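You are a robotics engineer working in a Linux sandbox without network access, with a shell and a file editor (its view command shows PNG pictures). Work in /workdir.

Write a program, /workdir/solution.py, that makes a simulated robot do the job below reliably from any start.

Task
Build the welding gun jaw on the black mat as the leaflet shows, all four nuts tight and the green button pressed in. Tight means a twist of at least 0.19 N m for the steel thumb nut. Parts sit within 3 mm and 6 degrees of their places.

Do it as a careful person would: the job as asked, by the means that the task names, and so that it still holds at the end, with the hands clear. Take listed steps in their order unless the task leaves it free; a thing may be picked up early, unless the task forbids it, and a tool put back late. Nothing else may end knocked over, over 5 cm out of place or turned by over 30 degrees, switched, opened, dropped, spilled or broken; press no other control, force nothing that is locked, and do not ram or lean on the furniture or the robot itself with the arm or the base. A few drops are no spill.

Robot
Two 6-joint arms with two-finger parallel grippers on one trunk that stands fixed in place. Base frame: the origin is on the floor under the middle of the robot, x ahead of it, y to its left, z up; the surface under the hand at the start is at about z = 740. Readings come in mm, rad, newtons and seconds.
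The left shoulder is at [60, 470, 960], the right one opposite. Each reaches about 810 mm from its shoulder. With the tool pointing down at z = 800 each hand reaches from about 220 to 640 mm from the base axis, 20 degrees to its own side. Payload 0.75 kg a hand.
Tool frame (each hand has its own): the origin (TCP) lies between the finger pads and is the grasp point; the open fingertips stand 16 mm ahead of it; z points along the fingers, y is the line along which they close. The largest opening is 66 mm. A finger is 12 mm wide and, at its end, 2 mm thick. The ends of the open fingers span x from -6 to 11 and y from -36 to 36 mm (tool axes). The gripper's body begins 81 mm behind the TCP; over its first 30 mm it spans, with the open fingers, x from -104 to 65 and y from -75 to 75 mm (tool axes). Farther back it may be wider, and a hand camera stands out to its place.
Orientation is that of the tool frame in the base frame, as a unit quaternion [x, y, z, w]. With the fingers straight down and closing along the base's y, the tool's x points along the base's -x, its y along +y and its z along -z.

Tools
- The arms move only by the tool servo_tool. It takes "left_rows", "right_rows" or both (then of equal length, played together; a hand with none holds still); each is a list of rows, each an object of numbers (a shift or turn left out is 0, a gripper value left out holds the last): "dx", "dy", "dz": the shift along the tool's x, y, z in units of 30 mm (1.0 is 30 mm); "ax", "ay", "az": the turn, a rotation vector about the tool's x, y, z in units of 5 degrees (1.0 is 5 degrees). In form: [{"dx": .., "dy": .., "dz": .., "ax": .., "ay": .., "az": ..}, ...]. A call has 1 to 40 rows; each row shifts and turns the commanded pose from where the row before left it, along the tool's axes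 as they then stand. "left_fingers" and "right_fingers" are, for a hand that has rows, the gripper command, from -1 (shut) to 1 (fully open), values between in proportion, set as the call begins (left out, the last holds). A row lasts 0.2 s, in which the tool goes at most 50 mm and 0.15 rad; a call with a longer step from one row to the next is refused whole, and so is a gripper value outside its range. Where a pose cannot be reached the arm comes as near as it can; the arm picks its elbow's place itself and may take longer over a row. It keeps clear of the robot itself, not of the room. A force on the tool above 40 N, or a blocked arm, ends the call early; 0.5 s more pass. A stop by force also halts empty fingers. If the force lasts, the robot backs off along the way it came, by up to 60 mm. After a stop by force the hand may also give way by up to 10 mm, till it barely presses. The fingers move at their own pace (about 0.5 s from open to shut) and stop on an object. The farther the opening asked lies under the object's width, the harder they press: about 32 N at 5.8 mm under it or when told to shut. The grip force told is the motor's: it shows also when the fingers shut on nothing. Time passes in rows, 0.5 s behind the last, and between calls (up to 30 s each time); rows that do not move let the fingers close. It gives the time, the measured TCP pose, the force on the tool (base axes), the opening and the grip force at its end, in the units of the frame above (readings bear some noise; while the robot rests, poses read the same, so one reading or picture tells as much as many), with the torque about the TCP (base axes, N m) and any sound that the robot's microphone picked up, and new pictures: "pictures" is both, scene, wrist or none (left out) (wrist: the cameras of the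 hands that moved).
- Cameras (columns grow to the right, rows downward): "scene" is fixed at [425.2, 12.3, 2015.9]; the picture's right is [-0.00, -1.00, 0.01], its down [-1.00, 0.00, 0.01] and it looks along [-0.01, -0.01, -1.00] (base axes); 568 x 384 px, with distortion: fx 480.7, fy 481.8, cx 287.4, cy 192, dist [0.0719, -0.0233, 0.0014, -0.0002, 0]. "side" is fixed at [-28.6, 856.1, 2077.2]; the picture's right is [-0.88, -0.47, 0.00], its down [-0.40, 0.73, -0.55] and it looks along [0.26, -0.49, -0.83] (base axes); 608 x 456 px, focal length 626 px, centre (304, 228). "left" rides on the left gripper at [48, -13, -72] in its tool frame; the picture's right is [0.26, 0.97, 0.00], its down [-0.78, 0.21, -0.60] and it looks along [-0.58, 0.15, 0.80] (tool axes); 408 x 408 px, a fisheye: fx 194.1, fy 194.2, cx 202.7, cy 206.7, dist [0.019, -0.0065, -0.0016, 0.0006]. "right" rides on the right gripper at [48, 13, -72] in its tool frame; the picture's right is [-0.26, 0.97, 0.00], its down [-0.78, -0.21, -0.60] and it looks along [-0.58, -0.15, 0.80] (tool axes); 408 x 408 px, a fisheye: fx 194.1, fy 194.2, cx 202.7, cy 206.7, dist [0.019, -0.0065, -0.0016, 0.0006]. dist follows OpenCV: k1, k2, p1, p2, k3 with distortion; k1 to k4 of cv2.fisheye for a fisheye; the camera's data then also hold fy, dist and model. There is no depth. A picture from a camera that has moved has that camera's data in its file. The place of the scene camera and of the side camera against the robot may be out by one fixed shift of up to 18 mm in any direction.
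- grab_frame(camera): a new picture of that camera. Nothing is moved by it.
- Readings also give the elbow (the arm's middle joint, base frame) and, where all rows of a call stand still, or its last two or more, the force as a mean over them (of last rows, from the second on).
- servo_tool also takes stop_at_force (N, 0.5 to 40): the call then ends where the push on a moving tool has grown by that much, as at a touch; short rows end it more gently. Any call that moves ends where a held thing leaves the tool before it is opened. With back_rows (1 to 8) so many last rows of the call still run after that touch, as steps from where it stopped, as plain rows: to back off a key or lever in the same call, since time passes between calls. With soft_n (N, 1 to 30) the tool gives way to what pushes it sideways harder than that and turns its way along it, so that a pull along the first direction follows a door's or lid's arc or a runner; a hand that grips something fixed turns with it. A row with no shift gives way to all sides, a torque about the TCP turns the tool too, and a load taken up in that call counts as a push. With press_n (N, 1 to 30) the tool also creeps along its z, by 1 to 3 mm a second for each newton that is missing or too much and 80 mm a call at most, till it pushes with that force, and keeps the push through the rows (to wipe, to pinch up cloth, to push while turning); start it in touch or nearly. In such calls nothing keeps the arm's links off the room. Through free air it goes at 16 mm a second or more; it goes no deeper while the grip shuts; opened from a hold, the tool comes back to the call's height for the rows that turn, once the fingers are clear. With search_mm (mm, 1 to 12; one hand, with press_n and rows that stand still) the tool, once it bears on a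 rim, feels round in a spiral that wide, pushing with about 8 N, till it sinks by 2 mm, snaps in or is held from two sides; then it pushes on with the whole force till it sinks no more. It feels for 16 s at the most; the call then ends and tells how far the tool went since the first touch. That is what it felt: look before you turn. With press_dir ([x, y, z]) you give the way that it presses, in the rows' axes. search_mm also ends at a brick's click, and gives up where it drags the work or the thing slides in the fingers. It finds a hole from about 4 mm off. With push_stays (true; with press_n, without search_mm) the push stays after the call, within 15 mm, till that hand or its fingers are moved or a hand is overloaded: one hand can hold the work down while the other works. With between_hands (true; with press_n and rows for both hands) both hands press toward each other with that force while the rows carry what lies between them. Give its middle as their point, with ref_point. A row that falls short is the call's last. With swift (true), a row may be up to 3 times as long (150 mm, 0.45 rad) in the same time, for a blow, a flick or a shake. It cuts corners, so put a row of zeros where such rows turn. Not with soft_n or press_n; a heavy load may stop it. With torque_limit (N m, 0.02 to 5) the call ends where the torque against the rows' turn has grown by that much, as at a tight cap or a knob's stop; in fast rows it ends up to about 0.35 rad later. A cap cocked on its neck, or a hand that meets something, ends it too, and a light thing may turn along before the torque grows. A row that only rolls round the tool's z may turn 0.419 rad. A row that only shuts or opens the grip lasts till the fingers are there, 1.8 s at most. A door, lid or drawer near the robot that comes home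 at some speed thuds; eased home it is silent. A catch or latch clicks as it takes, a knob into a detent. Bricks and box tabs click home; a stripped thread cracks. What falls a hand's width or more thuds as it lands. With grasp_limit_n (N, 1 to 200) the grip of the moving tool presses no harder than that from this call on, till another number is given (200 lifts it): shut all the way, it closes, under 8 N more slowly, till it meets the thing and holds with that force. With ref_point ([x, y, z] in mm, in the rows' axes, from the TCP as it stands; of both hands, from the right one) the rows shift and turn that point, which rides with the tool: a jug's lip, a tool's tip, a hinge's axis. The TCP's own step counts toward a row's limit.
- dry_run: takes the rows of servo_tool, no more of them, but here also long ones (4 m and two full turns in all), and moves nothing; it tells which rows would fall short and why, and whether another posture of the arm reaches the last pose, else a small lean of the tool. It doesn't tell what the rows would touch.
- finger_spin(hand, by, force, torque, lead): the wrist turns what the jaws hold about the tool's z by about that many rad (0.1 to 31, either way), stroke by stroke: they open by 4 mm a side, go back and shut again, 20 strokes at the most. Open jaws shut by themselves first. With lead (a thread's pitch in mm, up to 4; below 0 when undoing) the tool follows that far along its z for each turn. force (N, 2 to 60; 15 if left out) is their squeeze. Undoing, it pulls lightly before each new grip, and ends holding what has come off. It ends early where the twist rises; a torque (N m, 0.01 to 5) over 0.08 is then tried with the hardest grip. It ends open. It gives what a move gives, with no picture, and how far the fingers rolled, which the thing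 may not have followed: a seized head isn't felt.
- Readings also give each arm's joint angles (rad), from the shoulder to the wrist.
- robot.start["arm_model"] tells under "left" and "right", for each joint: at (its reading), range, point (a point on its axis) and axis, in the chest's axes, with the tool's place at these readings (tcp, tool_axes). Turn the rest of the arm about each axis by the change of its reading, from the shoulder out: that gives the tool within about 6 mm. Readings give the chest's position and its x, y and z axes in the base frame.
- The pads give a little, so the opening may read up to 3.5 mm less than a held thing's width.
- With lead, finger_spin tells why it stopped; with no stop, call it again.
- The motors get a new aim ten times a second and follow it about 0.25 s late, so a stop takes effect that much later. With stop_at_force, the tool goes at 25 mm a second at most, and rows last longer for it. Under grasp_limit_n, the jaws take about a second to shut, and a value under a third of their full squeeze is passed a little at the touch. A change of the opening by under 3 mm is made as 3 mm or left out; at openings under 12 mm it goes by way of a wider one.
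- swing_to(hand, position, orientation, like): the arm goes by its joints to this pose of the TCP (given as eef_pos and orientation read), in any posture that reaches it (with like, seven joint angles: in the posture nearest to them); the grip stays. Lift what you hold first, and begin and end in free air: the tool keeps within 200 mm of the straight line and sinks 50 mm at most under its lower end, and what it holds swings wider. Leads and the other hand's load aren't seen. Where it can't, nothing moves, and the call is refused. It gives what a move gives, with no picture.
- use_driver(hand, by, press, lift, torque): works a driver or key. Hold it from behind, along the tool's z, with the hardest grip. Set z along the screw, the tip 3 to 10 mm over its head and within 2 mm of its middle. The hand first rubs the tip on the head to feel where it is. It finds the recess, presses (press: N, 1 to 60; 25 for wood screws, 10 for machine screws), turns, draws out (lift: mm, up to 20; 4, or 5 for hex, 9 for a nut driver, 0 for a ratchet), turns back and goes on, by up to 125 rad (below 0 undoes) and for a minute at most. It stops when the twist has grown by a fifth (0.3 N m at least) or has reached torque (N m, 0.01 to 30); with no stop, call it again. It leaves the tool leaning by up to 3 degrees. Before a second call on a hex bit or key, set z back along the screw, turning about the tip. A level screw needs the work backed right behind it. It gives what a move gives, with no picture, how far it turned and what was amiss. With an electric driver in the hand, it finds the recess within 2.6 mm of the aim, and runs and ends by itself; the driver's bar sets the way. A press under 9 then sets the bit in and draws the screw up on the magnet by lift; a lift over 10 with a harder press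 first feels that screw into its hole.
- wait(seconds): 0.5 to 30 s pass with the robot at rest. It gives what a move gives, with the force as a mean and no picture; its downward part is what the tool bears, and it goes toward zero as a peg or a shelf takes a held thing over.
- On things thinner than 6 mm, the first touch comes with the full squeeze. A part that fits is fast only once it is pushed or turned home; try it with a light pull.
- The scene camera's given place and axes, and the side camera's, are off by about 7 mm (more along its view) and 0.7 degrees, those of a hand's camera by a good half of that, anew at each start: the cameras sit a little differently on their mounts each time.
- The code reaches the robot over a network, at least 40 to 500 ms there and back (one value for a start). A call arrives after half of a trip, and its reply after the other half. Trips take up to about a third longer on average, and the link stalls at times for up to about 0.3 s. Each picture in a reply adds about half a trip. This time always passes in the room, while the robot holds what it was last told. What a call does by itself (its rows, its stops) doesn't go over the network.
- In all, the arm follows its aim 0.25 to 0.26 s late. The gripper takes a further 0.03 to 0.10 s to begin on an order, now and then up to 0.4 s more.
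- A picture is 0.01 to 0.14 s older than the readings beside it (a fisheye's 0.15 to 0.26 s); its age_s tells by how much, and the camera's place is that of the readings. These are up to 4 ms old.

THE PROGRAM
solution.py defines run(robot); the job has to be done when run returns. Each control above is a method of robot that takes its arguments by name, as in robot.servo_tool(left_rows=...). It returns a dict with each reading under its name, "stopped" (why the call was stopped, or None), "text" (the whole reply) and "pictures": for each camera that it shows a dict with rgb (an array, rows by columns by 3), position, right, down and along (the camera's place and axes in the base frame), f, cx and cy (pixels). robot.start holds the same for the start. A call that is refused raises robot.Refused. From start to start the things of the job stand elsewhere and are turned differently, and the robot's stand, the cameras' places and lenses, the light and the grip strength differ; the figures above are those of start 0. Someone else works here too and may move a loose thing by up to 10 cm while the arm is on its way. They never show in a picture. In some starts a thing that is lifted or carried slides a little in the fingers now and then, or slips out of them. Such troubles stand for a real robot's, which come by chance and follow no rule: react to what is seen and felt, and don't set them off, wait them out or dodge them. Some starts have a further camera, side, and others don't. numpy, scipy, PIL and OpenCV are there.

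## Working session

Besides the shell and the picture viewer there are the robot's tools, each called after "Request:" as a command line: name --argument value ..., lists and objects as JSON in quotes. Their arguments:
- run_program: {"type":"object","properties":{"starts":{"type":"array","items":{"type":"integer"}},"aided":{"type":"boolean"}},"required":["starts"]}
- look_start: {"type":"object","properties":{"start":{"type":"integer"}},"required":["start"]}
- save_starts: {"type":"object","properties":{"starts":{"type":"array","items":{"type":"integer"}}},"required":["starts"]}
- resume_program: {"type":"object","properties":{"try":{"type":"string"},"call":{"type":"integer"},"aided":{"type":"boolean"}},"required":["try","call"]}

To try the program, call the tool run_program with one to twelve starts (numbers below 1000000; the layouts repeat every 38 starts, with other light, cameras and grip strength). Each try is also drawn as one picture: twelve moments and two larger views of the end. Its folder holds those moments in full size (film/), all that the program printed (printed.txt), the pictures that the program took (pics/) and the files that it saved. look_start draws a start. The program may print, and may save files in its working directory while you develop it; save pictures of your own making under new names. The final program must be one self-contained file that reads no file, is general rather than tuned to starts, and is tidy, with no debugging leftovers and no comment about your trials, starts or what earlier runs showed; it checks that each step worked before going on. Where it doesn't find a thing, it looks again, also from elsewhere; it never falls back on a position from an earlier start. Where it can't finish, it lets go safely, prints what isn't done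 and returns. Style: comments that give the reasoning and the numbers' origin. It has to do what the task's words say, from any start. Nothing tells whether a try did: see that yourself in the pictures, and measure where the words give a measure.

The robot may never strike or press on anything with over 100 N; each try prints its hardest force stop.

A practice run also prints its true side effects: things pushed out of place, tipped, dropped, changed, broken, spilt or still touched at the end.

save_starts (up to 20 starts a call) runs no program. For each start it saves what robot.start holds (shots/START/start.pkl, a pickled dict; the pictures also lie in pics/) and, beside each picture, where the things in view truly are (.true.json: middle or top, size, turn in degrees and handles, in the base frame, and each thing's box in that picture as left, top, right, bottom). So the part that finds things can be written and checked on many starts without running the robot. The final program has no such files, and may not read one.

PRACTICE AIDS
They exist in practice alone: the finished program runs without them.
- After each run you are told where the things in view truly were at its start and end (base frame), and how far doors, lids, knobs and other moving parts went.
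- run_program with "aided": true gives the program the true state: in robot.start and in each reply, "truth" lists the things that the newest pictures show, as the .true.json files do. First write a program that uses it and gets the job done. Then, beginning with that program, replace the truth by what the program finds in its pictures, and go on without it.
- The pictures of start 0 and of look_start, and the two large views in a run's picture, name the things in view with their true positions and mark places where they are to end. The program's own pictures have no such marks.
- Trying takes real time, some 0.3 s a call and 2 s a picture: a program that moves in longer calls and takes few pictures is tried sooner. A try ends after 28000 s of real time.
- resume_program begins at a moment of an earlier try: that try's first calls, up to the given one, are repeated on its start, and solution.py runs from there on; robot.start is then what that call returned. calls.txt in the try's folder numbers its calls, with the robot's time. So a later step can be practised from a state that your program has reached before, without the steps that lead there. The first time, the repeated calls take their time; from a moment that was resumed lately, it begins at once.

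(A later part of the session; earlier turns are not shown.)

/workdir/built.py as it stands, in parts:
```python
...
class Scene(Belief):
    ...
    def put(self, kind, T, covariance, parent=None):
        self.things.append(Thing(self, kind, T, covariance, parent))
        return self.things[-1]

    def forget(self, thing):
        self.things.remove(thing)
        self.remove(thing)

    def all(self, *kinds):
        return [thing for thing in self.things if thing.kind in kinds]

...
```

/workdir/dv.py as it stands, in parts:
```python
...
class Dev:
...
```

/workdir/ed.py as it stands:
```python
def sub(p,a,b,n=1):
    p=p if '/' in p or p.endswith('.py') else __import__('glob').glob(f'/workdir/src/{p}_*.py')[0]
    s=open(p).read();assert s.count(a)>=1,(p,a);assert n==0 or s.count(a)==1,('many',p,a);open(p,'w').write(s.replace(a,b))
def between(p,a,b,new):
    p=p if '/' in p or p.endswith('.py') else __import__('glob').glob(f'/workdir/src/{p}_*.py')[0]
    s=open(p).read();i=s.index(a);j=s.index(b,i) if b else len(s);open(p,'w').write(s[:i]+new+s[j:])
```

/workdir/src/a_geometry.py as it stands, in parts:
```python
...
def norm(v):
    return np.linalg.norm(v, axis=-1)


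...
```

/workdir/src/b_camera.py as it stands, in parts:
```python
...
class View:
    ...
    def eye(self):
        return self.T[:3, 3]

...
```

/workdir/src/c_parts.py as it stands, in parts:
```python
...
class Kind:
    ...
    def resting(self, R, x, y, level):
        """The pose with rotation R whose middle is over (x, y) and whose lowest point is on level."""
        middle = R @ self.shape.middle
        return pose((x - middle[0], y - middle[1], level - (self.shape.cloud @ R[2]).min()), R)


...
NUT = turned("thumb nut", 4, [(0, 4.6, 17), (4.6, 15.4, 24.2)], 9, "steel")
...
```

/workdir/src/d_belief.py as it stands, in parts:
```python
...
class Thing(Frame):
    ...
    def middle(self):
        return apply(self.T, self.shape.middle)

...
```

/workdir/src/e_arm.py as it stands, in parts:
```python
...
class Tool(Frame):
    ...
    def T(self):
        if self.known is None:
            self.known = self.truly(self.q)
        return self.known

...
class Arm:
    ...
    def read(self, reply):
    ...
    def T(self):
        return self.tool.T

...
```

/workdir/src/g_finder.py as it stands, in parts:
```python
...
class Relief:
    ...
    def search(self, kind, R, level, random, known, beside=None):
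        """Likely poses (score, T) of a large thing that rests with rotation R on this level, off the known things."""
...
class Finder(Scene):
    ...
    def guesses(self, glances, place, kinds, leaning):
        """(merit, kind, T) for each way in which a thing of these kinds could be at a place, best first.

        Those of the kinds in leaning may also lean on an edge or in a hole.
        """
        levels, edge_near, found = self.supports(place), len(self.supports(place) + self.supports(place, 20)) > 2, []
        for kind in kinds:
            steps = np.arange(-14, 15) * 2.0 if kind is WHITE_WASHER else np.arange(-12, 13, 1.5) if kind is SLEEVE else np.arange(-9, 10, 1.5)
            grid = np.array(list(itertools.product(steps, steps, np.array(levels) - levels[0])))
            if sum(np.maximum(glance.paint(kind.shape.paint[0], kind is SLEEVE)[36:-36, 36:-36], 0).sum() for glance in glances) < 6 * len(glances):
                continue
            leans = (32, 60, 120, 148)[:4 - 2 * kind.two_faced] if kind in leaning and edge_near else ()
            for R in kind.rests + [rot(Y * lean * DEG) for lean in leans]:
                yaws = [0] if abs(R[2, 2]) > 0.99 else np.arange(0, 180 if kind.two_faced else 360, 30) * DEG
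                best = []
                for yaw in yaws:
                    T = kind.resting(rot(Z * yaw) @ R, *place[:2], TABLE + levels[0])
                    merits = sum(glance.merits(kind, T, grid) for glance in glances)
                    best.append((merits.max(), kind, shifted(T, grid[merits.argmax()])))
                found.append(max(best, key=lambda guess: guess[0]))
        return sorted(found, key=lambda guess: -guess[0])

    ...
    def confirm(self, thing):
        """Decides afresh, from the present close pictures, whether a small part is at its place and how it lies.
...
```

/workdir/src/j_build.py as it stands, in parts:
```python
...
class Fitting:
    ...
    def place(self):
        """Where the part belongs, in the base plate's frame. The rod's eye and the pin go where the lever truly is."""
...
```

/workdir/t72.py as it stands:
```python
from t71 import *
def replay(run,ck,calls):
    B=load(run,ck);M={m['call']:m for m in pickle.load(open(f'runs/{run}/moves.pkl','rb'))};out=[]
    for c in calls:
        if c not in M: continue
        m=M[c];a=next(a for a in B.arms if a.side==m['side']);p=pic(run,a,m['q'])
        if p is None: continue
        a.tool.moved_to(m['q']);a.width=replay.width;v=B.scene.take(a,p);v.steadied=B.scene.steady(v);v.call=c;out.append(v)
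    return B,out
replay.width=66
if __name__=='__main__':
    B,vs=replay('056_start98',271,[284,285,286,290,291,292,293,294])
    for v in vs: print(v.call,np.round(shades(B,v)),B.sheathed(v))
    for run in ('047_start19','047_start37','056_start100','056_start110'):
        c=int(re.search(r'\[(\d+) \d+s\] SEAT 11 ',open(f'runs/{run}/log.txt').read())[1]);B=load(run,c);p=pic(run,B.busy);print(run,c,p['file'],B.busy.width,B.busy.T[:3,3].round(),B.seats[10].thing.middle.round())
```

```bash
cd /workdir && cat src/i_hands.py
```

```text
# ----------------------------------------------------------------------------------------------
# Looking, travelling, picking up and putting down
# ----------------------------------------------------------------------------------------------
def leaning(lean, towards, looks):
    """The tool pointing down with its camera looking along azimuth looks, then leaned towards an azimuth."""
    return rot(np.array([np.sin(towards), -np.cos(towards), 0]) * lean) @ rot(Z * looks) @ DOWN


def azimuth(v):
    return np.arctan2(v[1], v[0])


class Hands:
    def __init__(self, robot):
        self.scene = Finder()
        self.arms = [Arm(robot, self.scene, side) for side in ("left", "right")]
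        self.busy = None  # the arm that is over the bench; the other one is parked
        self.lost = []  # (kind, last place) of the parts that have gone astray
        self.misses = {}  # how many searches in a row have failed, by kind
        self.upset = False  # a step has been broken off, and the hand is wherever that happened

    def ground(self, arm):
        return Ground([thing for thing in self.scene.things if thing is not arm.held])

    def home(self, arm):
        return pose((330, 640 * arm.sign, 1000), DOWN)

    def park(self):
        if self.busy:
            arm = self.busy
            arm.follow(self.ground(arm).route(arm, self.home(arm)), opening=OPEN)
            arm.swing(arm.q)
            self.busy = None

    def travel(self, arm, T, ground=None, **options):
        """Goes to T, or as near above it as is safe."""
        if self.busy is not arm:
            self.park()
        self.busy, ground = arm, ground or self.ground(arm)
        T = arm.within_reach(shifted(T, Z * max(ground.rise(arm, T), 0)))
        return arm.follow(ground.route(arm, T), 32 if arm.held else 45, **options)

    def look(self, arm, unsure=None):
        """Learns from the picture of the arm's last move, or from a new one."""
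        if arm.side not in (arm.reply.get("pictures") or {}):
            arm.follow([], picture=True)
        view = self.scene.take(arm, arm.reply["pictures"].pop(arm.side))
        view.steadied = self.scene.steady(view, (arm.held, unsure))
        if thing := arm.held:  # it may have slid along the pads, or swung between them; the spacer shows too little to tell
            pads = pose((PAD_X, 0, TIP_Z - 5))
            swung = [pads @ pose(R=rot(Y * swing * DEG)) @ inverse(pads) @ thing.local
                     for swing in ((0,) if thing.kind is SPACER else (0, 20, -20, 40, -40, 60, -60))]
            pivots = [carry((T - pads)[:3, 3]) for T in swung]
            self.track(thing, [view], others=[(T, M @ spread((4, 0.3, 4), (0.5, 10, 0.5)) @ M.T) for T, M in zip(swung, pivots)])
        return view

    def glance(self, arm, unsure=None):
        view = self.look(arm, unsure)
        self.scene.drop_views()
        return view

    def track(self, thing, views, least=0.45, others=()):
        """Fits one thing to pictures, and gives the share of its lines found, or 0 if that isn't above least.

        Unless it plainly is where it should be, it is tried with more doubt, and then in others (pose, doubt).
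        """
        believed, best = thing.local, (least,)
        doubt = about_middle(thing.kind, believed, thing.wobble(2.5, 4))
        for k, (T, extra) in enumerate([(believed, 0 * doubt), (believed, doubt), *others]):
            thing.local = T
            thing.loosen(extra)
            match = self.scene.fit(views, [thing], least=3)
            thing.loosen(-extra)
            worth = match.share() - 0.15 * (k > 1) if match else 0  # a wide search also finds chance likenesses
            if worth > best[0]:
                best = (worth, T, extra, match)
                if worth > 0.7:
                    break
        thing.local = believed
        if len(best) == 1:
            return 0
        _, thing.local, extra, match = best
        thing.loosen(extra)
        match.keep()
        return match.share()

    def viewpoint(self, arm, place, turn, back=45, height=60):
        """A pose from which the camera sees a place at a slant between the open fingers, turned so far from the arm's line.

        Close to the robot's platform there is no room to stand back, and the hand goes farther round.
        """
        towards = azimuth(arm.radial(place))
        lean = np.arcsin(np.clip((norm((place - arm.tool.shoulder)[:2]) - back - 550) / HAND, 0, 0.55))
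        for looks in towards + turn + np.copysign(35 * DEG, turn) * np.arange(4):
            position = place + height * Z - back * rot(Z * looks)[:, 0]
            if position[0] > 235:
                break
        return pose(position, leaning(lean, towards, looks))

    def round_about(self, place):
        """Five (arm, pose) stations that cover 15 cm round a place."""
        arm = self.nearest_arm(place)
        places = [place + rot(Z * azimuth(arm.radial(place))) @ (x, y, 0) for x, y in ((-70, -65), (-70, 65), (0, 0), (50, 65), (50, -65))]
        return [(arm, self.viewpoint(arm, place, turn * DEG, 30, 125)) for place, turn in zip(places, (25, -25, 0, -35, 35))]

    def visit(self, stations):
        """Takes views from some (arm, pose) stations."""
        ground = Ground(self.scene.things)
        self.scene.drop_views()
        for arm, T in stations:
            self.travel(arm, T, ground, picture=True, opening=OPEN)
            self.look(arm)
        return self.scene.views

    def nearest_arm(self, place):
        """The busy arm if it reaches well enough."""
        return min(self.arms, key=lambda arm: max(norm((place - arm.tool.shoulder)[:2]), 640) + 10 * (arm is not self.busy) + 0.01 * norm(place - arm.tool.shoulder))

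    def look_round(self, thing):
        """Takes views of a thing from two sides."""
        arm, thing.sure = self.nearest_arm(thing.middle), False
        turns = (35 * DEG, -35 * DEG)[::1 if arm.q[5] < 0 else -1]
        return self.visit([(arm, self.viewpoint(arm, thing.middle, turn, 45, 60 if thing.kind in SMALL else 100)) for turn in turns])

    def examine(self, thing):
        """Makes sure of what a loose thing is and how it lies, and tells whether it is there; if not, it is forgotten."""
        views = self.look_round(thing)
        if thing.kind in SMALL:
            found = self.scene.confirm(thing) or not thing.doubtful and self.track(thing, views, 0.72)
        else:
            if thing.kind is CYLINDER:
                self.scene.turn_about(thing)
            found = self.track(thing, views, 0.55)
        self.scene.drop_views()
        thing.sure = True
        if not found and thing.doubtful:
            self.scene.vacant.append(thing.middle)
            self.scene.forget(thing)
        elif not found:
            self.lose(thing)
        return found

    def stations(self, arm, again=False):
        """Rows of views that cover the bench: some looking ahead, and one back towards the robot.

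        A second round stands between the places of the first and also looks farther out.
        """
        ys = np.array((620, 480, 340, 200, 60) if arm.sign > 0 else (-400, -240, -80)) - 70 * again
        rows = ((410, 0, 28), (520, 22, 28), (600, 35, 20), (350, 0, None)) if again else ((370, 0, 28), (540, 22, 28), (330, 0, None))
        for row, (x, lean, turn) in enumerate(rows):
            for i, y in enumerate(ys[::(-1) ** row]):
                towards = azimuth(arm.radial(np.array([x, y, 0])))
                looks = (-1) ** (i + again) * turn * DEG if turn else towards - arm.sign * (150 - 45 * (i % 2)) * DEG
                yield arm.within_reach(pose((x, y, 885), leaning(lean * DEG, towards, looks)))

    def search(self, kind, near=None):
        """Looks for one more thing of a kind: round where it last was, closely at what is unexplained, and all over the bench."""
        scene, misses = self.scene, self.misses.get(kind, 0)
        real = lambda: sum(not thing.doubtful for thing in scene.all(kind))
        known = real()
        if misses or near is not None:
            scene.vacant = []
        rounds = [[] if near is None else self.round_about(near)]
        rounds += [[(arm, shifted(T, (-20 * misses, 25 * misses, 0))) for arm in self.arms for T in self.stations(arm, again)] for again in (True, False)]
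        for k, stations in enumerate(rounds * (misses < 3)):
            if stations:
                relief = Relief(self.visit(stations))
                scene.find_small(relief) if kind in SMALL else scene.find_large(kind, relief, scene.views)
                scene.drop_views()
            if k == 1:  # a small part hardly stands out of the bright arms
                scene.unknown[6:6] = [apply(thing.T, (x, 0, 30)) for thing in scene.all(STRAIGHT, HOOKED) if not thing.built
                                      for x in ((0, 30, 60, 90, 120) if thing.kind is STRAIGHT else (-60, -30, 0, 25))]
            for _ in range((8, 20, 8)[k] * (kind in SMALL)):
                scene.unknown = scene.unexplained(scene.unknown)
                doubtful = [thing for thing in scene.all(*SMALL) if thing.doubtful]
                if real() > known or not (doubtful or scene.unknown):
                    break
                if not doubtful:
                    place = scene.unknown.pop(0)
                    doubtful = [scene.put(kind, kind.resting(np.eye(3), *place[:2], place[2] - 8), scene.LOOSE)]
                    doubtful[0].doubtful = True
                self.examine(doubtful[0])
            if real() > known:
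                self.misses[kind] = 0
                return
        self.misses[kind], scene.phantoms = misses + 1, []
        raise Trouble(f"the {kind.name} was not found")

    def take_stock(self):
        """Makes sure that every part is known before any is touched, since the hands can only keep clear of those."""
        scene = self.scene
        for thing in scene.all(*SMALL):
            if thing.doubtful:
                self.examine(thing)
        self.lost = [(kind, None) for kind in scene.lacking((*MOVABLE, TRAY))]
        return True

    def lose(self, thing):
        self.scene.drop_views()
        self.scene.forget(thing)
        self.lost.append((thing.kind, np.r_[thing.middle[:2], TABLE + 15]))

    def close_on(self, thing, leg):
        """Closes the fingers on a thing as a leg of a plan says."""
        arm, start = leg["arm"], leg["start"]
        grip = inverse(leg["seen at"]) @ start["tool"]
        arm.tried.append(start["tool"])
        self.travel(arm, thing.T @ grip, picture=True, opening=start["opening"])
        seen = self.track(thing, [self.look(arm, thing)], 0.5)
        self.scene.drop_views()
        if not seen or norm(thing.T[:3, 3] - leg["seen at"][:3, 3]) > 8:
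            raise Trouble(f"the {thing.kind.name} has moved")
        arm.follow(arm.line(shifted(thing.T @ grip, 10 * along_pads(thing.T @ grip)), thing.T @ grip), 12, picture=True, free=False)
        self.glance(arm)
        miss = lambda: gap(arm.T, thing.T @ grip)[:3] @ arm.T[:3, :3]
        if (abs(miss()) > (1.5, 2.5, 1.0)).any():
            arm.follow(arm.line(thing.T @ grip), 12, free=False)
        if (abs(miss()) > (5, 7, 7.5 if thing.kind in (STRAIGHT, HOOKED, TOP) else 5)).any():
            raise Trouble(f"the hand does not get at the {thing.kind.name}")
        arm.servo([{}] * 3, opening=0)
        thing.missed += arm.width < 3
        if thing.missed > 1 and thing.kind in SMALL:
            self.scene.phantoms.append((thing.kind, thing.middle))
            self.lose(thing)
        if not -3.5 < arm.width - leg["width"] < 2.5:
            raise Trouble(f"the fingers shut to {arm.width:.0f} mm on the {thing.kind.name}")

    def take_hold(self, arm, thing):
        """The pads have centred the thing and squared it to themselves; the rest of its pose stays as seen."""
        arm.held, arm.held_width, arm.tool.payload, thing.sure = thing, arm.width, thing.kind.mass, False
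        arm.source = dict(part=thing.T, tool=arm.T, rise=1.0, opening=arm.width + 10)
        thing.hang_on(arm.tool)
        thing.loosen(about_middle(thing.kind, thing.local, spread((0.5, 3, 0.5), (3, 1, 3))))
        R, point = thing.local[:3, :3], np.array([PAD_X, 0, TIP_Z - 5])
        if thing.kind.profile:
            centre = thing.local[:3, 3] + R[:, 2] * (R[:, 2] @ (point - thing.local[:3, 3]))
            square = [R[:, 2]]
        else:
            place = min((thing.local @ place for place, *_ in thing.kind.grips), key=lambda T: norm(T[:3, 3] - point) - 200 * abs(T[1, 1]))
            centre, square = place[:3, 3], [place[:3, 0], place[:3, 2]]
        J = np.zeros((1 + len(square), len(self.scene.P)))
        J[:, thing.slot] = [carry(centre - thing.local[:3, 3])[1]] + [np.r_[0, 0, 0, np.cross(axis, Y)] for axis in square]
        self.scene.observe(J, -np.r_[centre[1], np.array(square)[:, 1]], np.r_[0.3, [0.7 * DEG] * len(square)])

    def held_grip(self, arm):
        """The grip as it has turned out, in the form that the planner takes."""
        thing = arm.held
        if thing.kind.profile:
            side = thing.local[1, :3]
            thing.local = thing.local @ flat_pose(0, 0, 0, np.arctan2(-side[0], side[1]))
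        return dict(T=inverse(thing.local)[None], width=np.array([arm.width + 1]), cost=np.zeros(1))

    def let_go(self, arm, opening, parent=None):
        thing, arm.held, arm.tool.payload = arm.held, None, 0.0
        thing.hang_on(parent)
        arm.servo([{}] * 3, opening=opening)
        arm.droop[:] = 0
        return thing

    def lift(self, arm, height):
        """Raises the hand. A part that is too heavy so far out is first drawn nearer along the bench, the freest way."""
        T, ways = arm.T, []
        excess = lambda shift: arm.tool.strain(shifted(T, shift), arm.tool.payload) - arm.heavy - 0.3
        if arm.held and excess(0 * Z) > 0:
            ground, cloud = self.ground(arm), arm.held.cloud[::3]
            for turn in (0, 25, -25, 50, -50):
                shifts = np.outer(-5 * np.arange(1, 30), rot(Z * turn * DEG) @ arm.radial(T[:3, 3]))
                shifts = shifts[:1 + sum(excess(shift) > 0 for shift in shifts)]
                hits = sum((ground.under(cloud + shift, 3) > cloud[:, 2] + 5).sum() for shift in shifts)
                ways.append((hits + len(shifts), shifts[-1]))
            arm.follow(arm.line(shifted(T, min(ways, key=lambda way: way[0])[1] + 2 * Z)), 8, free=False)
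        arm.follow(arm.line(shifted(arm.T, height * Z)), 15, picture=True, free=False)
        self.glance(arm)

    def bring(self, arm, stops):
        """Takes the held part to above one of stops and gives the leg's end, or None if it can't be put there as it is held.

        A grip never turns out quite as planned, and the part may swing on the way.
        """
        thing = arm.held
        for _ in range(3):
            leg = Planner(self.scene, self.arms, thing).plan(stops, (), self.held_grip(arm), [arm], 4)
            if not leg:
                break
            grip = thing.local
            self.travel(arm, leg["end"]["tool"], picture=True)
            seen = thing in self.glance(arm).used or thing.kind in SMALL  # a small one may hardly show against the fingers
            if seen and norm(gap(grip, thing.local)[3:]) < 6 * DEG:
                return leg["end"]
        return None

    def put_down(self, arm, end):
        thing = arm.held
        target = end["part"] @ inverse(thing.local)
        try:
            arm.follow(arm.line(shifted(target, (6 + end["rise"]) * Z), shifted(target, (end["rise"] - 0.5) * Z)), 10, free=False)
        except Trouble:  # it has met something or slipped out, and is best left there
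            self.lose(self.let_go(arm, end["opening"]))
            raise
        self.let_go(arm, end["opening"]).legs += 1
        thing.reset(end["part"], about_middle(thing.kind, end["part"], RESTING + spread((2, 2, 0.5), (0, 0, 3))))
        arm.follow(arm.line(shifted(arm.T, 25 * along_pads(arm.T))), 15, free=False)

    def set_aside(self, arm):
        """Lays the held part on a free spot. If it hangs too askew for that, it goes back to where it came from."""
        thing = arm.held
        end = self.bring(arm, Planner(self.scene, self.arms, thing).spots(thing.middle))
        if not end:
            end = arm.source
            self.travel(arm, end["tool"])
            thing.local = inverse(end["tool"]) @ end["part"]  # the bench levels it again
        self.put_down(arm, end)

    def recover(self):
        """After a mishap: gets the busy hand up and empty."""
        arm = self.busy
        self.scene.drop_views()
        if arm is None:
            return
        arm.servo([{}] * 2)
        arm.aim = None
        if arm.emptied:
            self.lose(self.let_go(arm, OPEN / 2))
        elif not arm.held:
            arm.servo([{}] * 3, opening=arm.width + 8)
        try:
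            self.lift(arm, max(self.ground(arm).rise(arm, arm.T), 40))
        except Trouble:  # what does not come up stays behind, but is not let fall
            if arm.held and not arm.emptied:
                cloud = arm.held.cloud
                above = (cloud[:, 2] - self.ground(arm).under(cloud, 2)).min()
                arm.follow(arm.line(shifted(arm.T, -max(above - 2, 0) * Z)), 10, free=False)
            if arm.held:
                self.lose(self.let_go(arm, arm.width + 10))
            raise
        if arm.held:
            self.set_aside(arm)

    def persist(self, step, *arguments, patience=8):
        """Repeats a step until it says that it is done, clearing up after each mishap."""
        mishaps = []
        for _ in range(3 * patience):
            try:
                if self.upset:
                    self.recover()
                self.upset = False
                while self.lost:
                    kind, near = self.lost.pop()
                    if self.scene.lacking([kind]):
                        self.search(kind, near)
                if step(*arguments):
                    return
            except Trouble as trouble:
                self.upset = True
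                mishaps.append(str(trouble))
                if len(mishaps) >= patience:
                    break
        raise Trouble("; ".join(dict.fromkeys(mishaps)) or "the step came to no end")
```

```bash
cd /workdir && cat src/c_parts.py && cat t81.py && cat ck.py | head -60 && cat t79.py && grep -n "NUT\|nut" runs/057_start143/log.txt | head -60
```

```text
# ----------------------------------------------------------------------------------------------
# The parts, as measured in hand-camera pictures. Rounded edges make small parts look about 0.4 mm
# thinner than they are; the sizes here are the ones that a picture shows. A part's frame has its
# origin under its main hole; when built in, x points to the robot's right, y away from it, z up.
# ----------------------------------------------------------------------------------------------
STUDS = dict(A=(0.0, 0.0), B=(95.0, 0.0), P=(120.0, 50.0), C=(-5.0, 100.0))
LEVER_HOLE, BUTTON_HOLE = (120.0, 100.0), (50.0, 95.0)
LONG, SHORT = 62.0, 57.0  # the tops of studs A and B, which take a washer under the nut, and of P and C
PLATE = [(-25, -16.6), (130, -16.6), (147.8, 1.2), (147.8, 66.6), (95.3, 119), (-10, 119), (-25, 104)]
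TRAY_PEGS = [(-85 + 50 * k, 12) for k in range(3)] + [(-86, -38.5)] + [(-80 + 53 * k, -90) for k in range(4)]
TRAY_STANDS = [(-75, 75, 25), (0, 75, 25), (75, 75, 15), (75, 20, 15)]  # bars: middle and half length


class Kind:
    """A sort of thing. rests: the rotations in which it lies still on a level top.

    Turned parts have a profile of (z0, z1, diameter) steps; any turn about their z is as good as another.
    """

    def __init__(self, name, pieces, count=1, profile=None, grips=(), two_faced=False, rests=(np.eye(3),), mass=0.0):
        self.name, self.count, self.profile, self.grips, self.two_faced, self.mass = name, count, profile, grips, two_faced, mass
        self.shape = Shape(*pieces)
        self.rests = list(rests)
        self.height = self.shape.cloud[:, 2].max()
        self.centre = grips[0][0][:3, 3] if grips else self.shape.middle  # of its mass

    def resting(self, R, x, y, level):
        """The pose with rotation R whose middle is over (x, y) and whose lowest point is on level."""
        middle = R @ self.shape.middle
        return pose((x - middle[0], y - middle[1], level - (self.shape.cloud @ R[2]).min()), R)


def turned(name, count, profile, bore, paint):
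    """A turned part. It rests on an end, on its side unless it is flat, or leaning on the rims of its two steps."""
    (_, step, narrow), (_, height, wide) = profile[0], profile[-1]
    leans = [0] + [np.pi / 2] * (height > 10) + [np.pi, np.arctan2(step, (wide - narrow) / 2)] * (wide > narrow)
    pieces = [post(0, 0, z0, z1, d, paint, (True, d == wide)) for z0, z1, d in profile]
    pieces += [hole(0, 0, 0, height, bore)] if bore else []
    return Kind(name, pieces, count, profile, two_faced=wide == narrow, rests=[rot(Y * lean) for lean in leans])


def copper(path, tip):
    """A bent copper tube at half the block's height, and the brass tip at its end."""
    path = [np.array([x, y, 9.0]) for x, y in path + [tip]]
    return tube(path[:-1], 7.8, "copper") + tube(path[-2:], 7.3, "brass")


def sheet_on_stand(width, height, lean):
    """A sheet that leans back from its lower edge; only its own four edges count as lines."""
    depth = height * np.sin(lean)
    wedge = prism(rectangle(-width / 2, width / 2, 0, depth + 30, 0),
                  rectangle(-width / 2, width / 2, depth, depth + 2, height * np.cos(lean)), "paper", 12)
    wedge.creases = wedge.creases[wedge.creases[:, :3] @ wedge.planes[0, :3] > -0.1]
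    return wedge


def pinch(point, width, cost=0.0, yaw=0, roll=0):
    """A grip on a part that is not turned: a point between the pads and the width there.

    The pads close along the part's y, turned by yaw and roll (degrees). A grip that costs 1 or more
    is off the centre of mass, and only good for shifting the part.
    """
    return pose(point, rot(Z * yaw * DEG) @ rot(X * roll * DEG)), width, cost


BASE = Kind("base plate", [slab(PLATE, 0, 8, "blue")] + [post(*xy, 8, LONG if name in "AB" else SHORT, 7.4, "steel") for name, xy in STUDS.items()])
MAT = Kind("mat", [box(-175, 175, -90, 90, 0, 1.8, "black", 9)])
TRAY = Kind("tray", [box(-110, 110, -115, 115, 0, 17.6, "grey", 7), hole(-25, -38.4, 0, 17.6, 6.7, False),
                     hole(45, -38.4, 0, 17.6, 12.7, False)] + [post(x, y, 17.6, 23.3, 6.2, "grey", (False, True)) for x, y in TRAY_PEGS]
            + [box(x - 6, x + 6, y - half, y + half, 17.6, 25.8, "grey") for x, y, half in TRAY_STANDS])
RACK = Kind("rack", [box(x - 6, x + 6, -48, 48, 0, 12, "grey") for x in (-30, 30)] + [box(-24, 24, -3, 3, 0, 6, "grey")])
LEAFLET = Kind("leaflet", [sheet_on_stand(420, 297, 30 * DEG)])
STRIP = Kind("brown strip", [box(-65, 65, -14.9, 14.9, 0, 6, "brown"), hole(-47.5, 0, 0, 6, 14.2), hole(47.5, 0, 0, 6, 14.2)],
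             2, grips=[pinch((x, 0, 3), 30, abs(x) / 150 + (abs(x) > 20)) for x in (0, -12, 12, -57, 57)], two_faced=True)
STRAIGHT = Kind("straight arm", [box(-17.4, 135, -14.9, 14.9, 0, 17.6, "steel"), hole(0, 0, 0, 17.6, 13.8), hole(95, 0, 0, 17.6, 13.8)]
                + copper([(135, 0), (252, 0), (261, 4), (264, 13)], (264, 27)),
                grips=[pinch((106, 0, 9), 30), pinch((80, 0, 9), 30, 1), pinch((126, 0, 9), 30, 1)], mass=0.42)
HOOKED = Kind("hooked arm", [slab([(-71, -16), (31, -16), (35, -12), (35, 12), (31, 16), (-71, 16), (-75, 12), (-75, -12)], 0, 17.6, "steel"),
                             hole(0, 0, 0, 17.6, 18.6), box(-11, 11, 15, 60, 0, 5.8, "steel"), hole(0, 50, 0, 5.8, 6.3)]
              + copper([(35, 0), (52, 2), (80, 28), (96, 35), (114, 37), (130, 31), (140, 20), (141, 8)], (141, -7)),
              grips=[pinch((23, 0, 9), 32), pinch((0, 31, 3), 22, 1, yaw=90)], mass=0.4)
HOOKED_ENDS = [pinch((105, 36, 9), 15.6), pinch((-52, 0, 9), 32, 0.3)]  # the grips that turn it on its bush; the farther out, the finer
CYLINDER = Kind("air cylinder", [box(16, 26, -13.5, 13.5, 0, 27.4, "black", 3), box(26, 77, -12.3, 12.3, 1.4, 26, "steel", 3),
                                 box(77, 87.5, -13.5, 13.5, 0, 27.4, "black", 3), post(0, 0, 0, 11.5, 21.8, "black"), hole(0, 0, 0, 11.5, 9.6),
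                                 post(125, 0, 12, 20, 17, "steel"), hole(125, 0, 12, 20, 8), rod((87.5, 0, 15), (117, 0, 15), 2.9, "steel", (False, False))],
                # It may lie on any of its four sides. Held by the round rod, it can be rolled from one to the next.
                grips=[pinch((x, 0, 13.7), 25, abs(x - 52) / 100, roll=roll) for x in (52, 44, 60) for roll in (0, 90, 180, 270)]
                + [pinch((99, 0, 15), 5.8, 1.2, roll=roll) for roll in (45, 135, 225, 315)] + [pinch((0, 0, 6), 21.8, 1.2, yaw) for yaw in (-30, 30)],
                rests=[rot(X * a * np.pi / 2) for a in (0, 1, -1, 2)], mass=0.12)
TOP = Kind("handle plate", [slab(PLATE, 0, 7.7, "blue"), box(31.4, 86.6, 39, 57.2, 7.7, 38.5, "black"), hole(*BUTTON_HOLE, 0, 7.7, 12.2)]
           + [hole(x, y, 0, 7.7, 8.6) for x, y in STUDS.values()], grips=[pinch((59, 48, 23), 19), pinch((59, 48, 23), 55.5, 0.4, yaw=90)], mass=0.4)
WHITE_WASHER = turned("white washer", 2, [(0, 6, 48)], 18.4, "white")
BROWN_WASHER = turned("brown washer", 2, [(0, 5, 24)], 9, "brown")
BUSH = turned("brass bush", 1, [(0, 29.5, 17.5)], 8.6, "brass")
SLEEVE = turned("white sleeve", 2, [(0, 29.7, 12.7)], 8, "white")
SPACER = turned("black spacer", 1, [(0, 17.6, 17.5)], 9, "black")
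NUT = turned("thumb nut", 4, [(0, 4.6, 17), (4.6, 15.4, 24.2)], 9, "steel")
PIN = turned("link pin", 1, [(0, 14, 5.6), (14, 22.6, 13.6)], None, "steel")
BUTTON = turned("green button", 1, [(0, 6.8, 11.3), (6.8, 17, 19.6)], None, "green")
SMALL = (BUSH, SLEEVE, SPACER, NUT, PIN, BUTTON, WHITE_WASHER, BROWN_WASHER)
LARGE = (STRIP, STRAIGHT, HOOKED, CYLINDER, TOP)
MOVABLE = SMALL + LARGE

# The gripper in the tool frame, measured from its own camera and from the other hand's. The
# fingers (y from half the opening) taper to a tip 10 mm wide whose middle is at x = 3.4.
TIP_Z, PAD_X = 17.8, 3.4
FINGERS = {side: Shape(prism(rectangle(-22.1, 19.8, side * 5.6, side * 26.8, -40), rectangle(-1.5, 8.3, 0, side * 1.9, TIP_Z), "black", 2.5),
                       rod((16.7, side * 6, -48.5), (16.7, side * 25.7, -48.5), 10.7, "black"),
                       box(-29, 21, side * 5.6, side * 26, -75, -40, "black", 8)) for side in (1, -1)}
BODY = Shape(box(-23, 23, -47, 47, -81, -64, "black", 9), box(-23, 23, -75, 75, -111, -81, "black", 9),
             box(-25, 25, -25, 25, -215, -111, "black", 12), box(-108, -23, -24, 24, -138, -78, "black", 12))
LENS_BOX = Shape(box(-12, 12, -12, 12, -24, -1, "black", 6))
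# The robot's own platform and its arms' feet in the base frame, as far out as dry_run keeps the hands from them.
PLATFORM = Shape(box(-300, 168, -610, 610, 770, 834, "black", 60), *(box(-50, 168, y - 175, y + 175, 834, 850, "black", 60) for y in (-470, 470)))

# How each paint looks beside the bench's wood: log(red / green), log(blue / green) and log brightness,
# less the wood's. Given are a face that looks up, a wall in the shade, and the scatter about them.
PAINTS = dict(
    wood=((0, 0, 0.08), (0.03, -0.04, -0.45), (0.04, 0.06, 0.15)),
    black=((-0.18, 0.29, -0.75), (0, 0.05, -1.9), (0.08, 0.14, 0.22)),
    blue=((-0.45, 0.6, -0.2), (-0.65, 0.72, -1.5), (0.13, 0.1, 0.25)),
    brass=((0, -0.42, 0), (0.18, -0.85, -0.9), (0.1, 0.17, 0.3)),
    brown=((0.15, 0.13, -0.38), (0.2, 0.03, -1.1), (0.07, 0.08, 0.2)),
    copper=((0.29, -0.16, -0.1), (0.37, -0.24, -0.7), (0.09, 0.11, 0.3)),
    green=((-0.97, -0.29, -0.5), (-0.66, -0.46, -1.3), (0.25, 0.18, 0.3)),
    grey=((-0.22, 0.32, 0.08), (-0.12, 0.23, -0.9), (0.04, 0.06, 0.15)),
    steel=((-0.21, 0.3, 0.42), (-0.03, 0.08, -0.55), (0.06, 0.09, 0.25)),
    white=((-0.2, 0.28, 0.4), (-0.1, 0.19, -0.35), (0.05, 0.07, 0.2)),
    paper=((-0.12, 0.17, 0.1), (-0.3, 0.35, -0.7), (0.08, 0.09, 0.25)))
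from t76 import *
dbg('057_start119',195,[41,42],(276,388,757));conf('057_start119',195,[41,42],(270,388,757),show='a')
"""from ck import * ; B=load('013_start20',call) : offline access to a checkpoint with the present sources"""
import glob,os
os.environ.setdefault('OPENBLAS_NUM_THREADS','1')
exec(compile(''.join(open(f).read() for f in sorted(glob.glob('/workdir/src/*.py')))+open('/workdir/dv.py').read(),'all','exec'))
import sys as _s;Dev.log=_s.stdout
import vis
def load(run,call=None):
    fs=sorted(glob.glob(f'/workdir/runs/{run}/ck_{call or "*"}_*.pkl'),key=lambda f:int(f.split('ck_')[1].split('_')[0]))
    u=UP(open(fs[-1],'rb'));u.robot=None;B=u.load()[0];upgrade(B);return B
from t75 import *
run=sys.argv[1];ck=int(sys.argv[2]);L=open(f'runs/{run}/log.txt').read()
M=sorted(m['call'] for m in pickle.load(open(f'runs/{run}/moves.pkl','rb')))
for m in list(re.finditer(r'\[(\d+) \d+s\]   confirm white sleeve (\w+) \[([^\]]*)\]',L))[:int(sys.argv[3])]:
    c=int(m[1]);place=np.array(list(map(float,m[3].split())))
    B,vs=replay(run,ck,[x for x in M if c-3<=x<=c]);S=B.scene
    if len(vs)<2: continue
    S.views=vs[-2:]
    for t in S.all(SLEEVE): S.forget(t)
    t=S.put(SLEEVE,SLEEVE.resting(np.eye(3),*place[:2],place[2]-15),S.LOOSE);t.doubtful=True
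    Dev.log=open('/dev/null','w');r=S.confirm(t)
    print(c,m[2],place,'->',r,[(k.name.split()[1],round(float(m)),round(float(sh),2),round(np.arccos(T[2,2])/DEG),apply(T,k.shape.middle).round().tolist()) for m,sh,k,T in S.answers if k is SLEEVE or m>25][:2],flush=True)
1:[28 92s] [('plate', [558, -47, 773]), ('mat', [557, -111, 740]), ('tray', [557, 205, 753]), ('arm', [357, 285, 749]), ('plate', [670, -482, 759]), ('strip', [392, -432, 755]), ('strip', [447, -449, 755]), ('cylinder', [516, -443, 754]), ('arm', [409, -153, 749]), ('rack', [418, -440, 746]), ('leaflet', [849, 95, 869]), ('washer', [635, 280, 766]), ('nut', [425, 110, 748]), ('sleeve', [331, -1, 756]), ('nut', [409, -32, 754]), ('washer', [632, 205, 767]), ('bush', [686, 336, 753]), ('sleeve', [486, 161, 770]), ('pin', [439, 59, 751]), ('button', [680, -107, 748]), ('nut', [494, 229, 765]), ('washer', [580, 131, 765]), ('washer', [633, 129, 766]), ('nut', [641, 341, 746]), ('spacer', [688, 98, 747])] LACK []
4:[30 132s]   confirm thumb nut True [411. -31. 752.] [('nut', 57, 0.64, 90), ('nut', 41, 0.53, 54), ('nut', 39, 0.51, 0), ('nut', 26, 0.37, 180)] cpu0.4
10:[36 157s]   confirm thumb nut True [641. 342. 746.] [('nut', 107, 0.73, 1), ('nut', 98, 0.58, 179), ('nut', 75, 0.54, 49), ('nut', 62, 0.5, 77)] cpu0.4
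395:[319 1030s]   confirm link pin True [438.  59. 751.] [('pin', 61, 0.87, 1), ('nut', 29, 0.38, 54), ('nut', 29, 0.3, 99)] cpu0.3
511:[402 1273s] SEAT 15 thumb nut wall 1493 cpu 103
514:[404 1280s]   confirm thumb nut True [411. -32. 752.] [('nut', 59, 0.7, 88), ('nut', 45, 0.52, 0), ('nut', 44, 0.54, 41), ('nut', 37, 0.39, 179), ('pin', 28, 0.64, 2)] cpu0.4
529:[414 1312s] SEAT 15 thumb nut wall 1539 cpu 105
582:[640 1855s]   TROUBLE the nut does not run down
587:[646 1870s] SEAT 15 thumb nut wall 2844 cpu 108
589:[647 1871s]    track thumb nut 0.00
643:[873 2410s]   TROUBLE the nut does not run down
648:[879 2426s] SEAT 15 thumb nut wall 4171 cpu 112
650:[880 2427s]    track thumb nut 0.00
```

```bash
cd /workdir && cp -r src src_bak12 && cat t75.py t76.py && ls runs/057_start143 | head -30 && sed -n 511,535p runs/057_start143/log.txt | cut -c1-250
```

```text
from t72 import *
def conf(run,ck,calls,place,kind=SLEEVE,show=None):
    B,vs=replay(run,ck,calls);S=B.scene
    t=S.put(kind,kind.resting(np.eye(3),*place[:2],place[2]-8),S.LOOSE);t.doubtful=True
    if show:
        sh=[Sheet(v) for v in vs];[s.mark_odd([x for x in S.things if x is not t],S.bench) for s in sh];ims=[]
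        for s in sh:
            g=Glance(s,t.middle);p=g.paint('white',True);px=(g.centre+np.stack(np.meshgrid(*[np.arange(-52,53)/g.scale]*2),-1)).astype(np.float32)
            ims+=[cv2.remap(s.view.rgb,px,None,1)]+[np.dstack([np.clip(255*x,0,255).astype(np.uint8) for x in y]) for y in ([g.odd]*3,[-p,p,0*p],[norm(g.edges)]*3)]
        vis.save(show,cv2.resize(vis.mont(ims,4),None,fx=2.5,fy=2.5))
    r=S.confirm(t);print(run,calls,r,t.middle.round(),[(k.name.split()[1],round(float(m)),round(float(sh),2),round(np.arccos(T[2,2])/DEG),apply(T,k.shape.middle).round()) for m,sh,k,T in S.answers][:4])
if __name__=='__main__':
    conf('056_start84',203,[122,124],(230,385,777),show='a')
    conf('056_start84',203,[31,32],(230,385,777),show='b')
from t75 import *
def dbg(run,ck,calls,place,kind=SLEEVE):
    B,vs=replay(run,ck,calls);S=B.scene;place=np.array(place,float)
    sh=[Sheet(v) for v in vs];[s.mark_odd(S.things,S.bench) for s in sh]
    gl=[Glance(s,place) for s in sh]
    print('supports',S.supports(place),'gate',[np.maximum(g.paint('white',True)[36:-36,36:-36],0).sum() for g in gl])
    for t in S.all(HOOKED): print(t.T[:3,3],t.T[:3,2])
    for m,k,T in S.guesses(gl,place,[kind],[kind])[:4]: print(round(m),apply(T,k.shape.middle).round(1),np.round(T[:3,2],2),S.overlap(k,T))
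    for m,sh_,k,T in S.identify(sh,place,[kind],[kind]): print('id',round(m),round(sh_,2),apply(T,k.shape.middle).round(1),np.round(T[:3,2],2))
if __name__=='__main__':
  dbg('056_start84',203,[122,124],(230,385,784));dbg('056_start84',203,[122,124],(225,384,773));dbg('056_start84',203,[31,32],(225,384,773))
calls.txt
cf_108.pkl
cf_118.pkl
cf_128.pkl
cf_30.pkl
cf_34.pkl
cf_36.pkl
cf_38.pkl
cf_40.pkl
cf_51.pkl
cf_70.pkl
cf_89.pkl
ck_104_360.4.pkl
ck_1055_2850.2.pkl
ck_143_472.2.pkl
ck_170_563.3.pkl
ck_180_591.7.pkl
ck_196_630.3.pkl
ck_229_740.3.pkl
ck_256_822.1.pkl
ck_269_859.1.pkl
ck_286_909.8.pkl
ck_313_1006.9.pkl
ck_334_1071.5.pkl
ck_335_1072.7.pkl
ck_359_1148.8.pkl
ck_360_1150.0.pkl
ck_377_1198.5.pkl
ck_38_164.8.pkl
ck_402_1272.6.pkl
[402 1273s] SEAT 15 thumb nut wall 1493 cpu 103
[403 1276s]    o260 r 0.87 s1.0 n5 F[-1.91 -2.52  1.18] w66.1 z811 cpu0.0
[404 1280s]    o261 r 0.80 s1.5 n6 F[ 1.62  2.01 -2.32] w66.1 z839 cpu0.0
[404 1280s]   confirm thumb nut True [411. -32. 752.] [('nut', 59, 0.7, 88), ('nut', 45, 0.52, 0), ('nut', 44, 0.54, 41), ('nut', 37, 0.39, 179), ('pin', 28, 0.64, 2)] cpu0.4
[404 1280s]   plan right g0 cost 2.45 tilt 50 q6 128 open 40 rise 0.0  -> GOAL [ 449. -103.  802.] tilt 37 q6 -85 open 40 rise 0.0  cpu0.1
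[404 1280s]   plan right g0 cost 2.45 tilt 50 q6 128 open 40 rise 0.0  -> GOAL [ 449. -103.  802.] tilt 37 q6 -85 open 40 rise 0.0  cpu0.7
[405 1287s]    o262 r 0.85 s2.0 n8 F[-0.53 -0.85  1.32] w40.0 z821 cpu0.1
[406 1290s]    o263 r 0.75 s2.0 n7 F[-1.7  -3.37  2.48] w40.0 z760 cpu0.0
[407 1292s]   hold w23.8 mid [ 1.21  0.   11.02] right 23.7
[408 1294s]    o264 r 0.80 s2.1 n6 F[ 2.05  4.54 -3.37] w23.8 z794 cpu0.1
[408 1294s]   plan right g4 cost 1.92  -> GOAL [ 449. -102.  802.] tilt 34 q6 80 open 41 rise 0.0  cpu0.0
[409 1303s]    o265 r 0.97 s1.8 n5 F[-0.75 -0.41  0.68] w23.8 z842 cpu0.0
[410 1304s]    o266 r 0.96 s2.3 n6 F[1.39 0.34 1.07] w23.8 z835 cpu0.0
[410 1304s]      gate 63.0 h 75.8 miss [-0.02  0.97  0.24 -0.17 -0.03]
[411 1306s]    o267 r 0.96 s1.0 n6 F[0.52 0.09 1.22] w23.8 z825 cpu0.0
[411 1306s]      gate 63.0 h 65.8 miss [ 0.53 -0.43  0.26 -0.62  0.14]
[412 1308s]    o268 r 0.96 s0.8 n6 F[0.33 0.59 0.97] w23.8 z816 cpu0.0
[412 1308s]      gate 63.0 h 57.4 miss [-0.05 -0.21 -0.19 -0.09 -0.08]
[414 1312s] SEAT 15 thumb nut wall 1539 cpu 105
[415 1313s]    o269 r 0.93 s0.7 n6 F[ 0.47  0.83 -2.71] w40.9 z839 cpu0.0
[415 1313s]   RESULT [  0.65   0.32 -10.55] z 48.5 tilt 1.1 base [ 448.86 -102.45] -77.4
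[415 1313s]   stroke right lean 1 arc 322 cpu0.2
[417 1328s]    o270 r 0.95 s1.1 n4 F[1.04 0.66 1.55] w35.8 z843 cpu0.0
[418 1330s]    o271 r 0.93 s1.4 n3 F[0.69 0.63 1.69] w35.8 z810 cpu0.0
[421 1334s]    foot -3.8 miss [-1.9 -0.  -1.1] base [ 449.  -102.8] -77.6
```

```bash
cd /workdir && cat > p12.py <<'EOF'
from ed import *
sub('g','''                found.append(max(best, key=lambda guess: guess[0]))
''','''                k = int(np.argmax([guess[0] for guess in best]))
                found.append(best[k])
                if kind is NUT and abs(R[2, 2]) < 0.1:  # on its side, only its short collar tells its ends apart
                    found.append(max((best[k - turns] for turns in (5, 6, 7)), key=lambda guess: guess[0]))
''')
EOF
python3 p12.py && cat t72.py && cat > t82.py <<'EOF'
from t75 import *
def c2(run,ck,calls,place,kind=NUT):
    B,vs=replay(run,ck,calls);S=B.scene
    for t in S.all(kind):
        if norm(t.middle-place)<15: S.forget(t)
    t=S.put(kind,kind.resting(np.eye(3),*place[:2],place[2]-8),S.LOOSE);t.doubtful=True
    Dev.log=open('/dev/null','w')
    r=S.confirm(t);print(run,calls,r,t.middle.round(),t.T[:3,2].round(2),[(k.name.split()[1],round(float(m)),round(float(sh),2),T[:3,2].round(2).tolist()) for m,sh,k,T in S.answers][:4])
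if __name__=='__main__':
    c2('057_start143',402,[403,404],np.array((411,-32,752.)))
    c2('057_start143',38,[29,30],np.array((411,-32,752.)))
EOF
python3 t82.py
```

```text
from t71 import *
def replay(run,ck,calls):
    B=load(run,ck);M={m['call']:m for m in pickle.load(open(f'runs/{run}/moves.pkl','rb'))};out=[]
    for c in calls:
        if c not in M: continue
        m=M[c];a=next(a for a in B.arms if a.side==m['side']);p=pic(run,a,m['q'])
        if p is None: continue
        a.tool.moved_to(m['q']);a.width=replay.width;v=B.scene.take(a,p);v.steadied=B.scene.steady(v);v.call=c;out.append(v)
    return B,out
replay.width=66
if __name__=='__main__':
    B,vs=replay('056_start98',271,[284,285,286,290,291,292,293,294])
    for v in vs: print(v.call,np.round(shades(B,v)),B.sheathed(v))
    for run in ('047_start19','047_start37','056_start100','056_start110'):
        c=int(re.search(r'\[(\d+) \d+s\] SEAT 11 ',open(f'runs/{run}/log.txt').read())[1]);B=load(run,c);p=pic(run,B.busy);print(run,c,p['file'],B.busy.width,B.busy.T[:3,3].round(),B.seats[10].thing.middle.round())
057_start143 [403, 404] True [407. -33. 752.] [0.96 0.26 0.  ] [('nut', 73, 0.77, [0.97, 0.26, 0.0]), ('nut', 59, 0.7, [-0.96, -0.28, 0.04]), ('nut', 46, 0.57, [-0.35, -0.68, 0.65]), ('nut', 45, 0.53, [0.0, 0.01, 1.0])]
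057_start143 [29, 30] True [407. -33. 752.] [0.96 0.26 0.01] [('nut', 63, 0.71, [0.97, 0.25, -0.04]), ('nut', 60, 0.63, [-0.96, -0.27, 0.01]), ('nut', 51, 0.57, [-0.1, -0.75, 0.65]), ('nut', 37, 0.54, [-0.01, -0.0, 1.0])]
```

```bash
cd /workdir && sed -i 's/if kind is NUT and abs(R\[2, 2\]) < 0.1:  # on its side, only its short collar tells its ends apart/if not kind.two_faced and abs(R[2, 2]) < 0.1:  # on its side, only a short collar tells its ends apart/' src/g_finder.py && cat > nutstat.py <<'EOF'
import re,glob
for f in sorted(glob.glob('runs/05[3-7]_start*/log.txt')):
    L=open(f).read().split('\n');seat=None;tilt=None;g=[]
    for l in L:
        m=re.search(r'SEAT (\d+) (.*) wall',l)
        if m: seat=int(m[1])
        if seat is None or not 15<=seat<=18: continue
        m=re.search(r'plan \w+ g\d+ cost \S+  -> GOAL \[[^\]]*\] tilt (\d+)',l)
        if m: tilt=int(m[1]);g=[]
        m=re.search(r'gate 6?5?\d+\.0 h (\S+) miss \[([^\]]*)\]',l)
        if m: g.append((float(m[1]),[float(x) for x in m[2].split()]))
        if ('RESULT' in l or 'TROUBLE' in l) and g:
            if tilt>15 or len(g)>3 or 'TROUBLE' in l:
                print(f[5:17],seat,'tilt',tilt,'n',len(g),'last',g[-1],l.split(']',1)[1][:60])
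            g=[]
EOF
python3 nutstat.py
```

```text
056_start100 18 tilt 37 n 2 last (54.0, [-0.28, 0.24, 0.97, 0.5, -0.1])    RESULT [ 0.05 -0.   -0.23] z 53.8 tilt 0.5 base [406.45 -
056_start103 15 tilt 30 n 3 last (59.8, [0.08, 2.63, -1.43, -0.45, -0.05])    RESULT [ 0.08 -0.04  0.15] z 59.1 tilt 0.3 base [455.82 2
056_start103 17 tilt 0 n 4 last (54.3, [-0.76, -0.05, 0.21, -0.23, 0.22])    RESULT [-0.42 -0.07  0.15] z 54.2 tilt 0.6 base [454.09 2
056_start110 15 tilt 38 n 2 last (59.5, [-0.14, -0.01, -0.32, 1.21, -0.14])    RESULT [0.11 0.05 0.41] z 59.4 tilt 0.8 base [491.25  55.
056_start110 18 tilt 23 n 9 last (55.7, [-0.01, -0.11, 0.7, -1.6, 0.23])    RESULT [-0.24 -0.34  2.19] z 56.2 tilt 0.3 base [481.84  
056_start111 15 tilt 38 n 4 last (60.4, [-0.02, 0.65, 1.14, 0.65, -0.04])    RESULT [0.06 0.43 1.29] z 60.3 tilt 0.5 base [373.18 194.
056_start82/ 17 tilt 37 n 3 last (55.2, [-0.12, -0.3, -0.0, -0.1, -0.12])    RESULT [-0.14 -0.18  1.28] z 55.3 tilt 0.2 base [424.24 1
056_start87/ 17 tilt 2 n 2 last (51.7, [2.89, 3.82, 1.37, -0.44, -0.44])    TROUBLE the thumb nut does not sit right
056_start87/ 18 tilt 38 n 2 last (54.9, [-0.18, -0.6, -0.56, -1.04, -0.09])    RESULT [-0.18 -0.26  1.07] z 55.1 tilt 0.7 base [466.63 2
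056_start91/ 16 tilt 30 n 2 last (59.5, [-0.52, -0.29, -0.17, 0.15, -0.14])    RESULT [-0.08 -0.21  1.18] z 60.2 tilt 0.1 base [431.51 2
056_start94/ 18 tilt 37 n 2 last (54.7, [-0.37, -0.11, -0.42, -0.37, 0.22])    RESULT [-0.32 -0.04  0.99] z 55.0 tilt 0.2 base [353.07 1
057_start116 15 tilt 24 n 3 last (59.8, [0.45, -0.46, 0.0, -0.59, 0.2])    RESULT [ 0.1  -0.4   1.34] z 60.3 tilt 0.4 base [368.4   
057_start123 15 tilt 30 n 2 last (59.0, [0.07, 0.08, 0.14, 0.25, -0.02])    RESULT [-0.08 -0.19  0.11] z 59.1 tilt 0.7 base [487.89 -
057_start123 17 tilt 37 n 3 last (54.5, [-0.18, -0.46, -0.28, 0.32, -0.15])    RESULT [-0.01 -0.21  1.08] z 55.1 tilt 0.1 base [488.12 -
057_start123 18 tilt 23 n 2 last (54.1, [-0.27, -0.26, -0.09, 0.19, 0.23])    RESULT [-0.09 -0.39  0.33] z 54.3 tilt 0.2 base [488.78 -
057_start128 15 tilt 37 n 3 last (59.7, [-0.58, 0.31, 0.87, -0.03, 0.35])    RESULT [-0.4   0.41  1.1 ] z 60.1 tilt 0.3 base [405.53 2
057_start134 17 tilt 7 n 5 last (54.9, [-0.6, -0.04, -0.95, -2.38, 0.45])    RESULT [-0.43  0.2   0.44] z 54.4 tilt 0.6 base [358.03 1
057_start140 15 tilt 0 n 4 last (59.4, [-0.38, -0.6, -0.79, 0.35, -0.05])    RESULT [-0.16 -0.46  0.32] z 59.3 tilt 0.2 base [377.56 1
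057_start140 16 tilt 0 n 4 last (59.3, [-0.19, -0.22, -0.62, 0.14, -0.25])    RESULT [-0.07 -0.27 -0.03] z 59.0 tilt 0.1 base [375.23 1
057_start140 17 tilt 52 n 3 last (54.9, [-0.38, 0.12, 0.26, -0.19, 0.08])    RESULT [-0.26 -0.02  0.8 ] z 54.8 tilt 0.5 base [374.56 1
057_start143 15 tilt 34 n 3 last (57.4, [-0.05, -0.21, -0.19, -0.09, -0.08])    RESULT [  0.65   0.32 -10.55] z 48.5 tilt 1.1 base [ 448.
057_start147 17 tilt 37 n 3 last (55.0, [-0.41, -0.0, 0.04, 0.1, 0.12])    RESULT [-0.3  -0.02  1.36] z 55.4 tilt 0.6 base [388.83  
057_start147 18 tilt 37 n 2 last (55.3, [-0.49, -0.21, 0.89, -0.45, 0.13])    RESULT [-0.1  -0.24  1.09] z 55.1 tilt 1.1 base [389.99  
057_start150 16 tilt 23 n 3 last (59.1, [-1.0, -1.15, 0.26, 0.37, 0.05])    RESULT [-0.36 -0.31  0.29] z 59.3 tilt 0.3 base [402.53  
057_start150 17 tilt 46 n 4 last (54.5, [2.36, 2.27, 0.66, 7.83, -0.87])    TROUBLE the thumb nut does not sit right
057_start150 17 tilt 1 n 7 last (54.2, [-1.53, 0.38, 0.29, 0.02, -0.23])    RESULT [-0.8  -0.15  0.87] z 54.9 tilt 0.2 base [389.88  
057_start150 18 tilt 53 n 2 last (54.6, [-1.25, 0.2, 0.54, 0.07, 0.12])    RESULT [-0.7   0.18  0.93] z 54.9 tilt 0.7 base [386.89  
```

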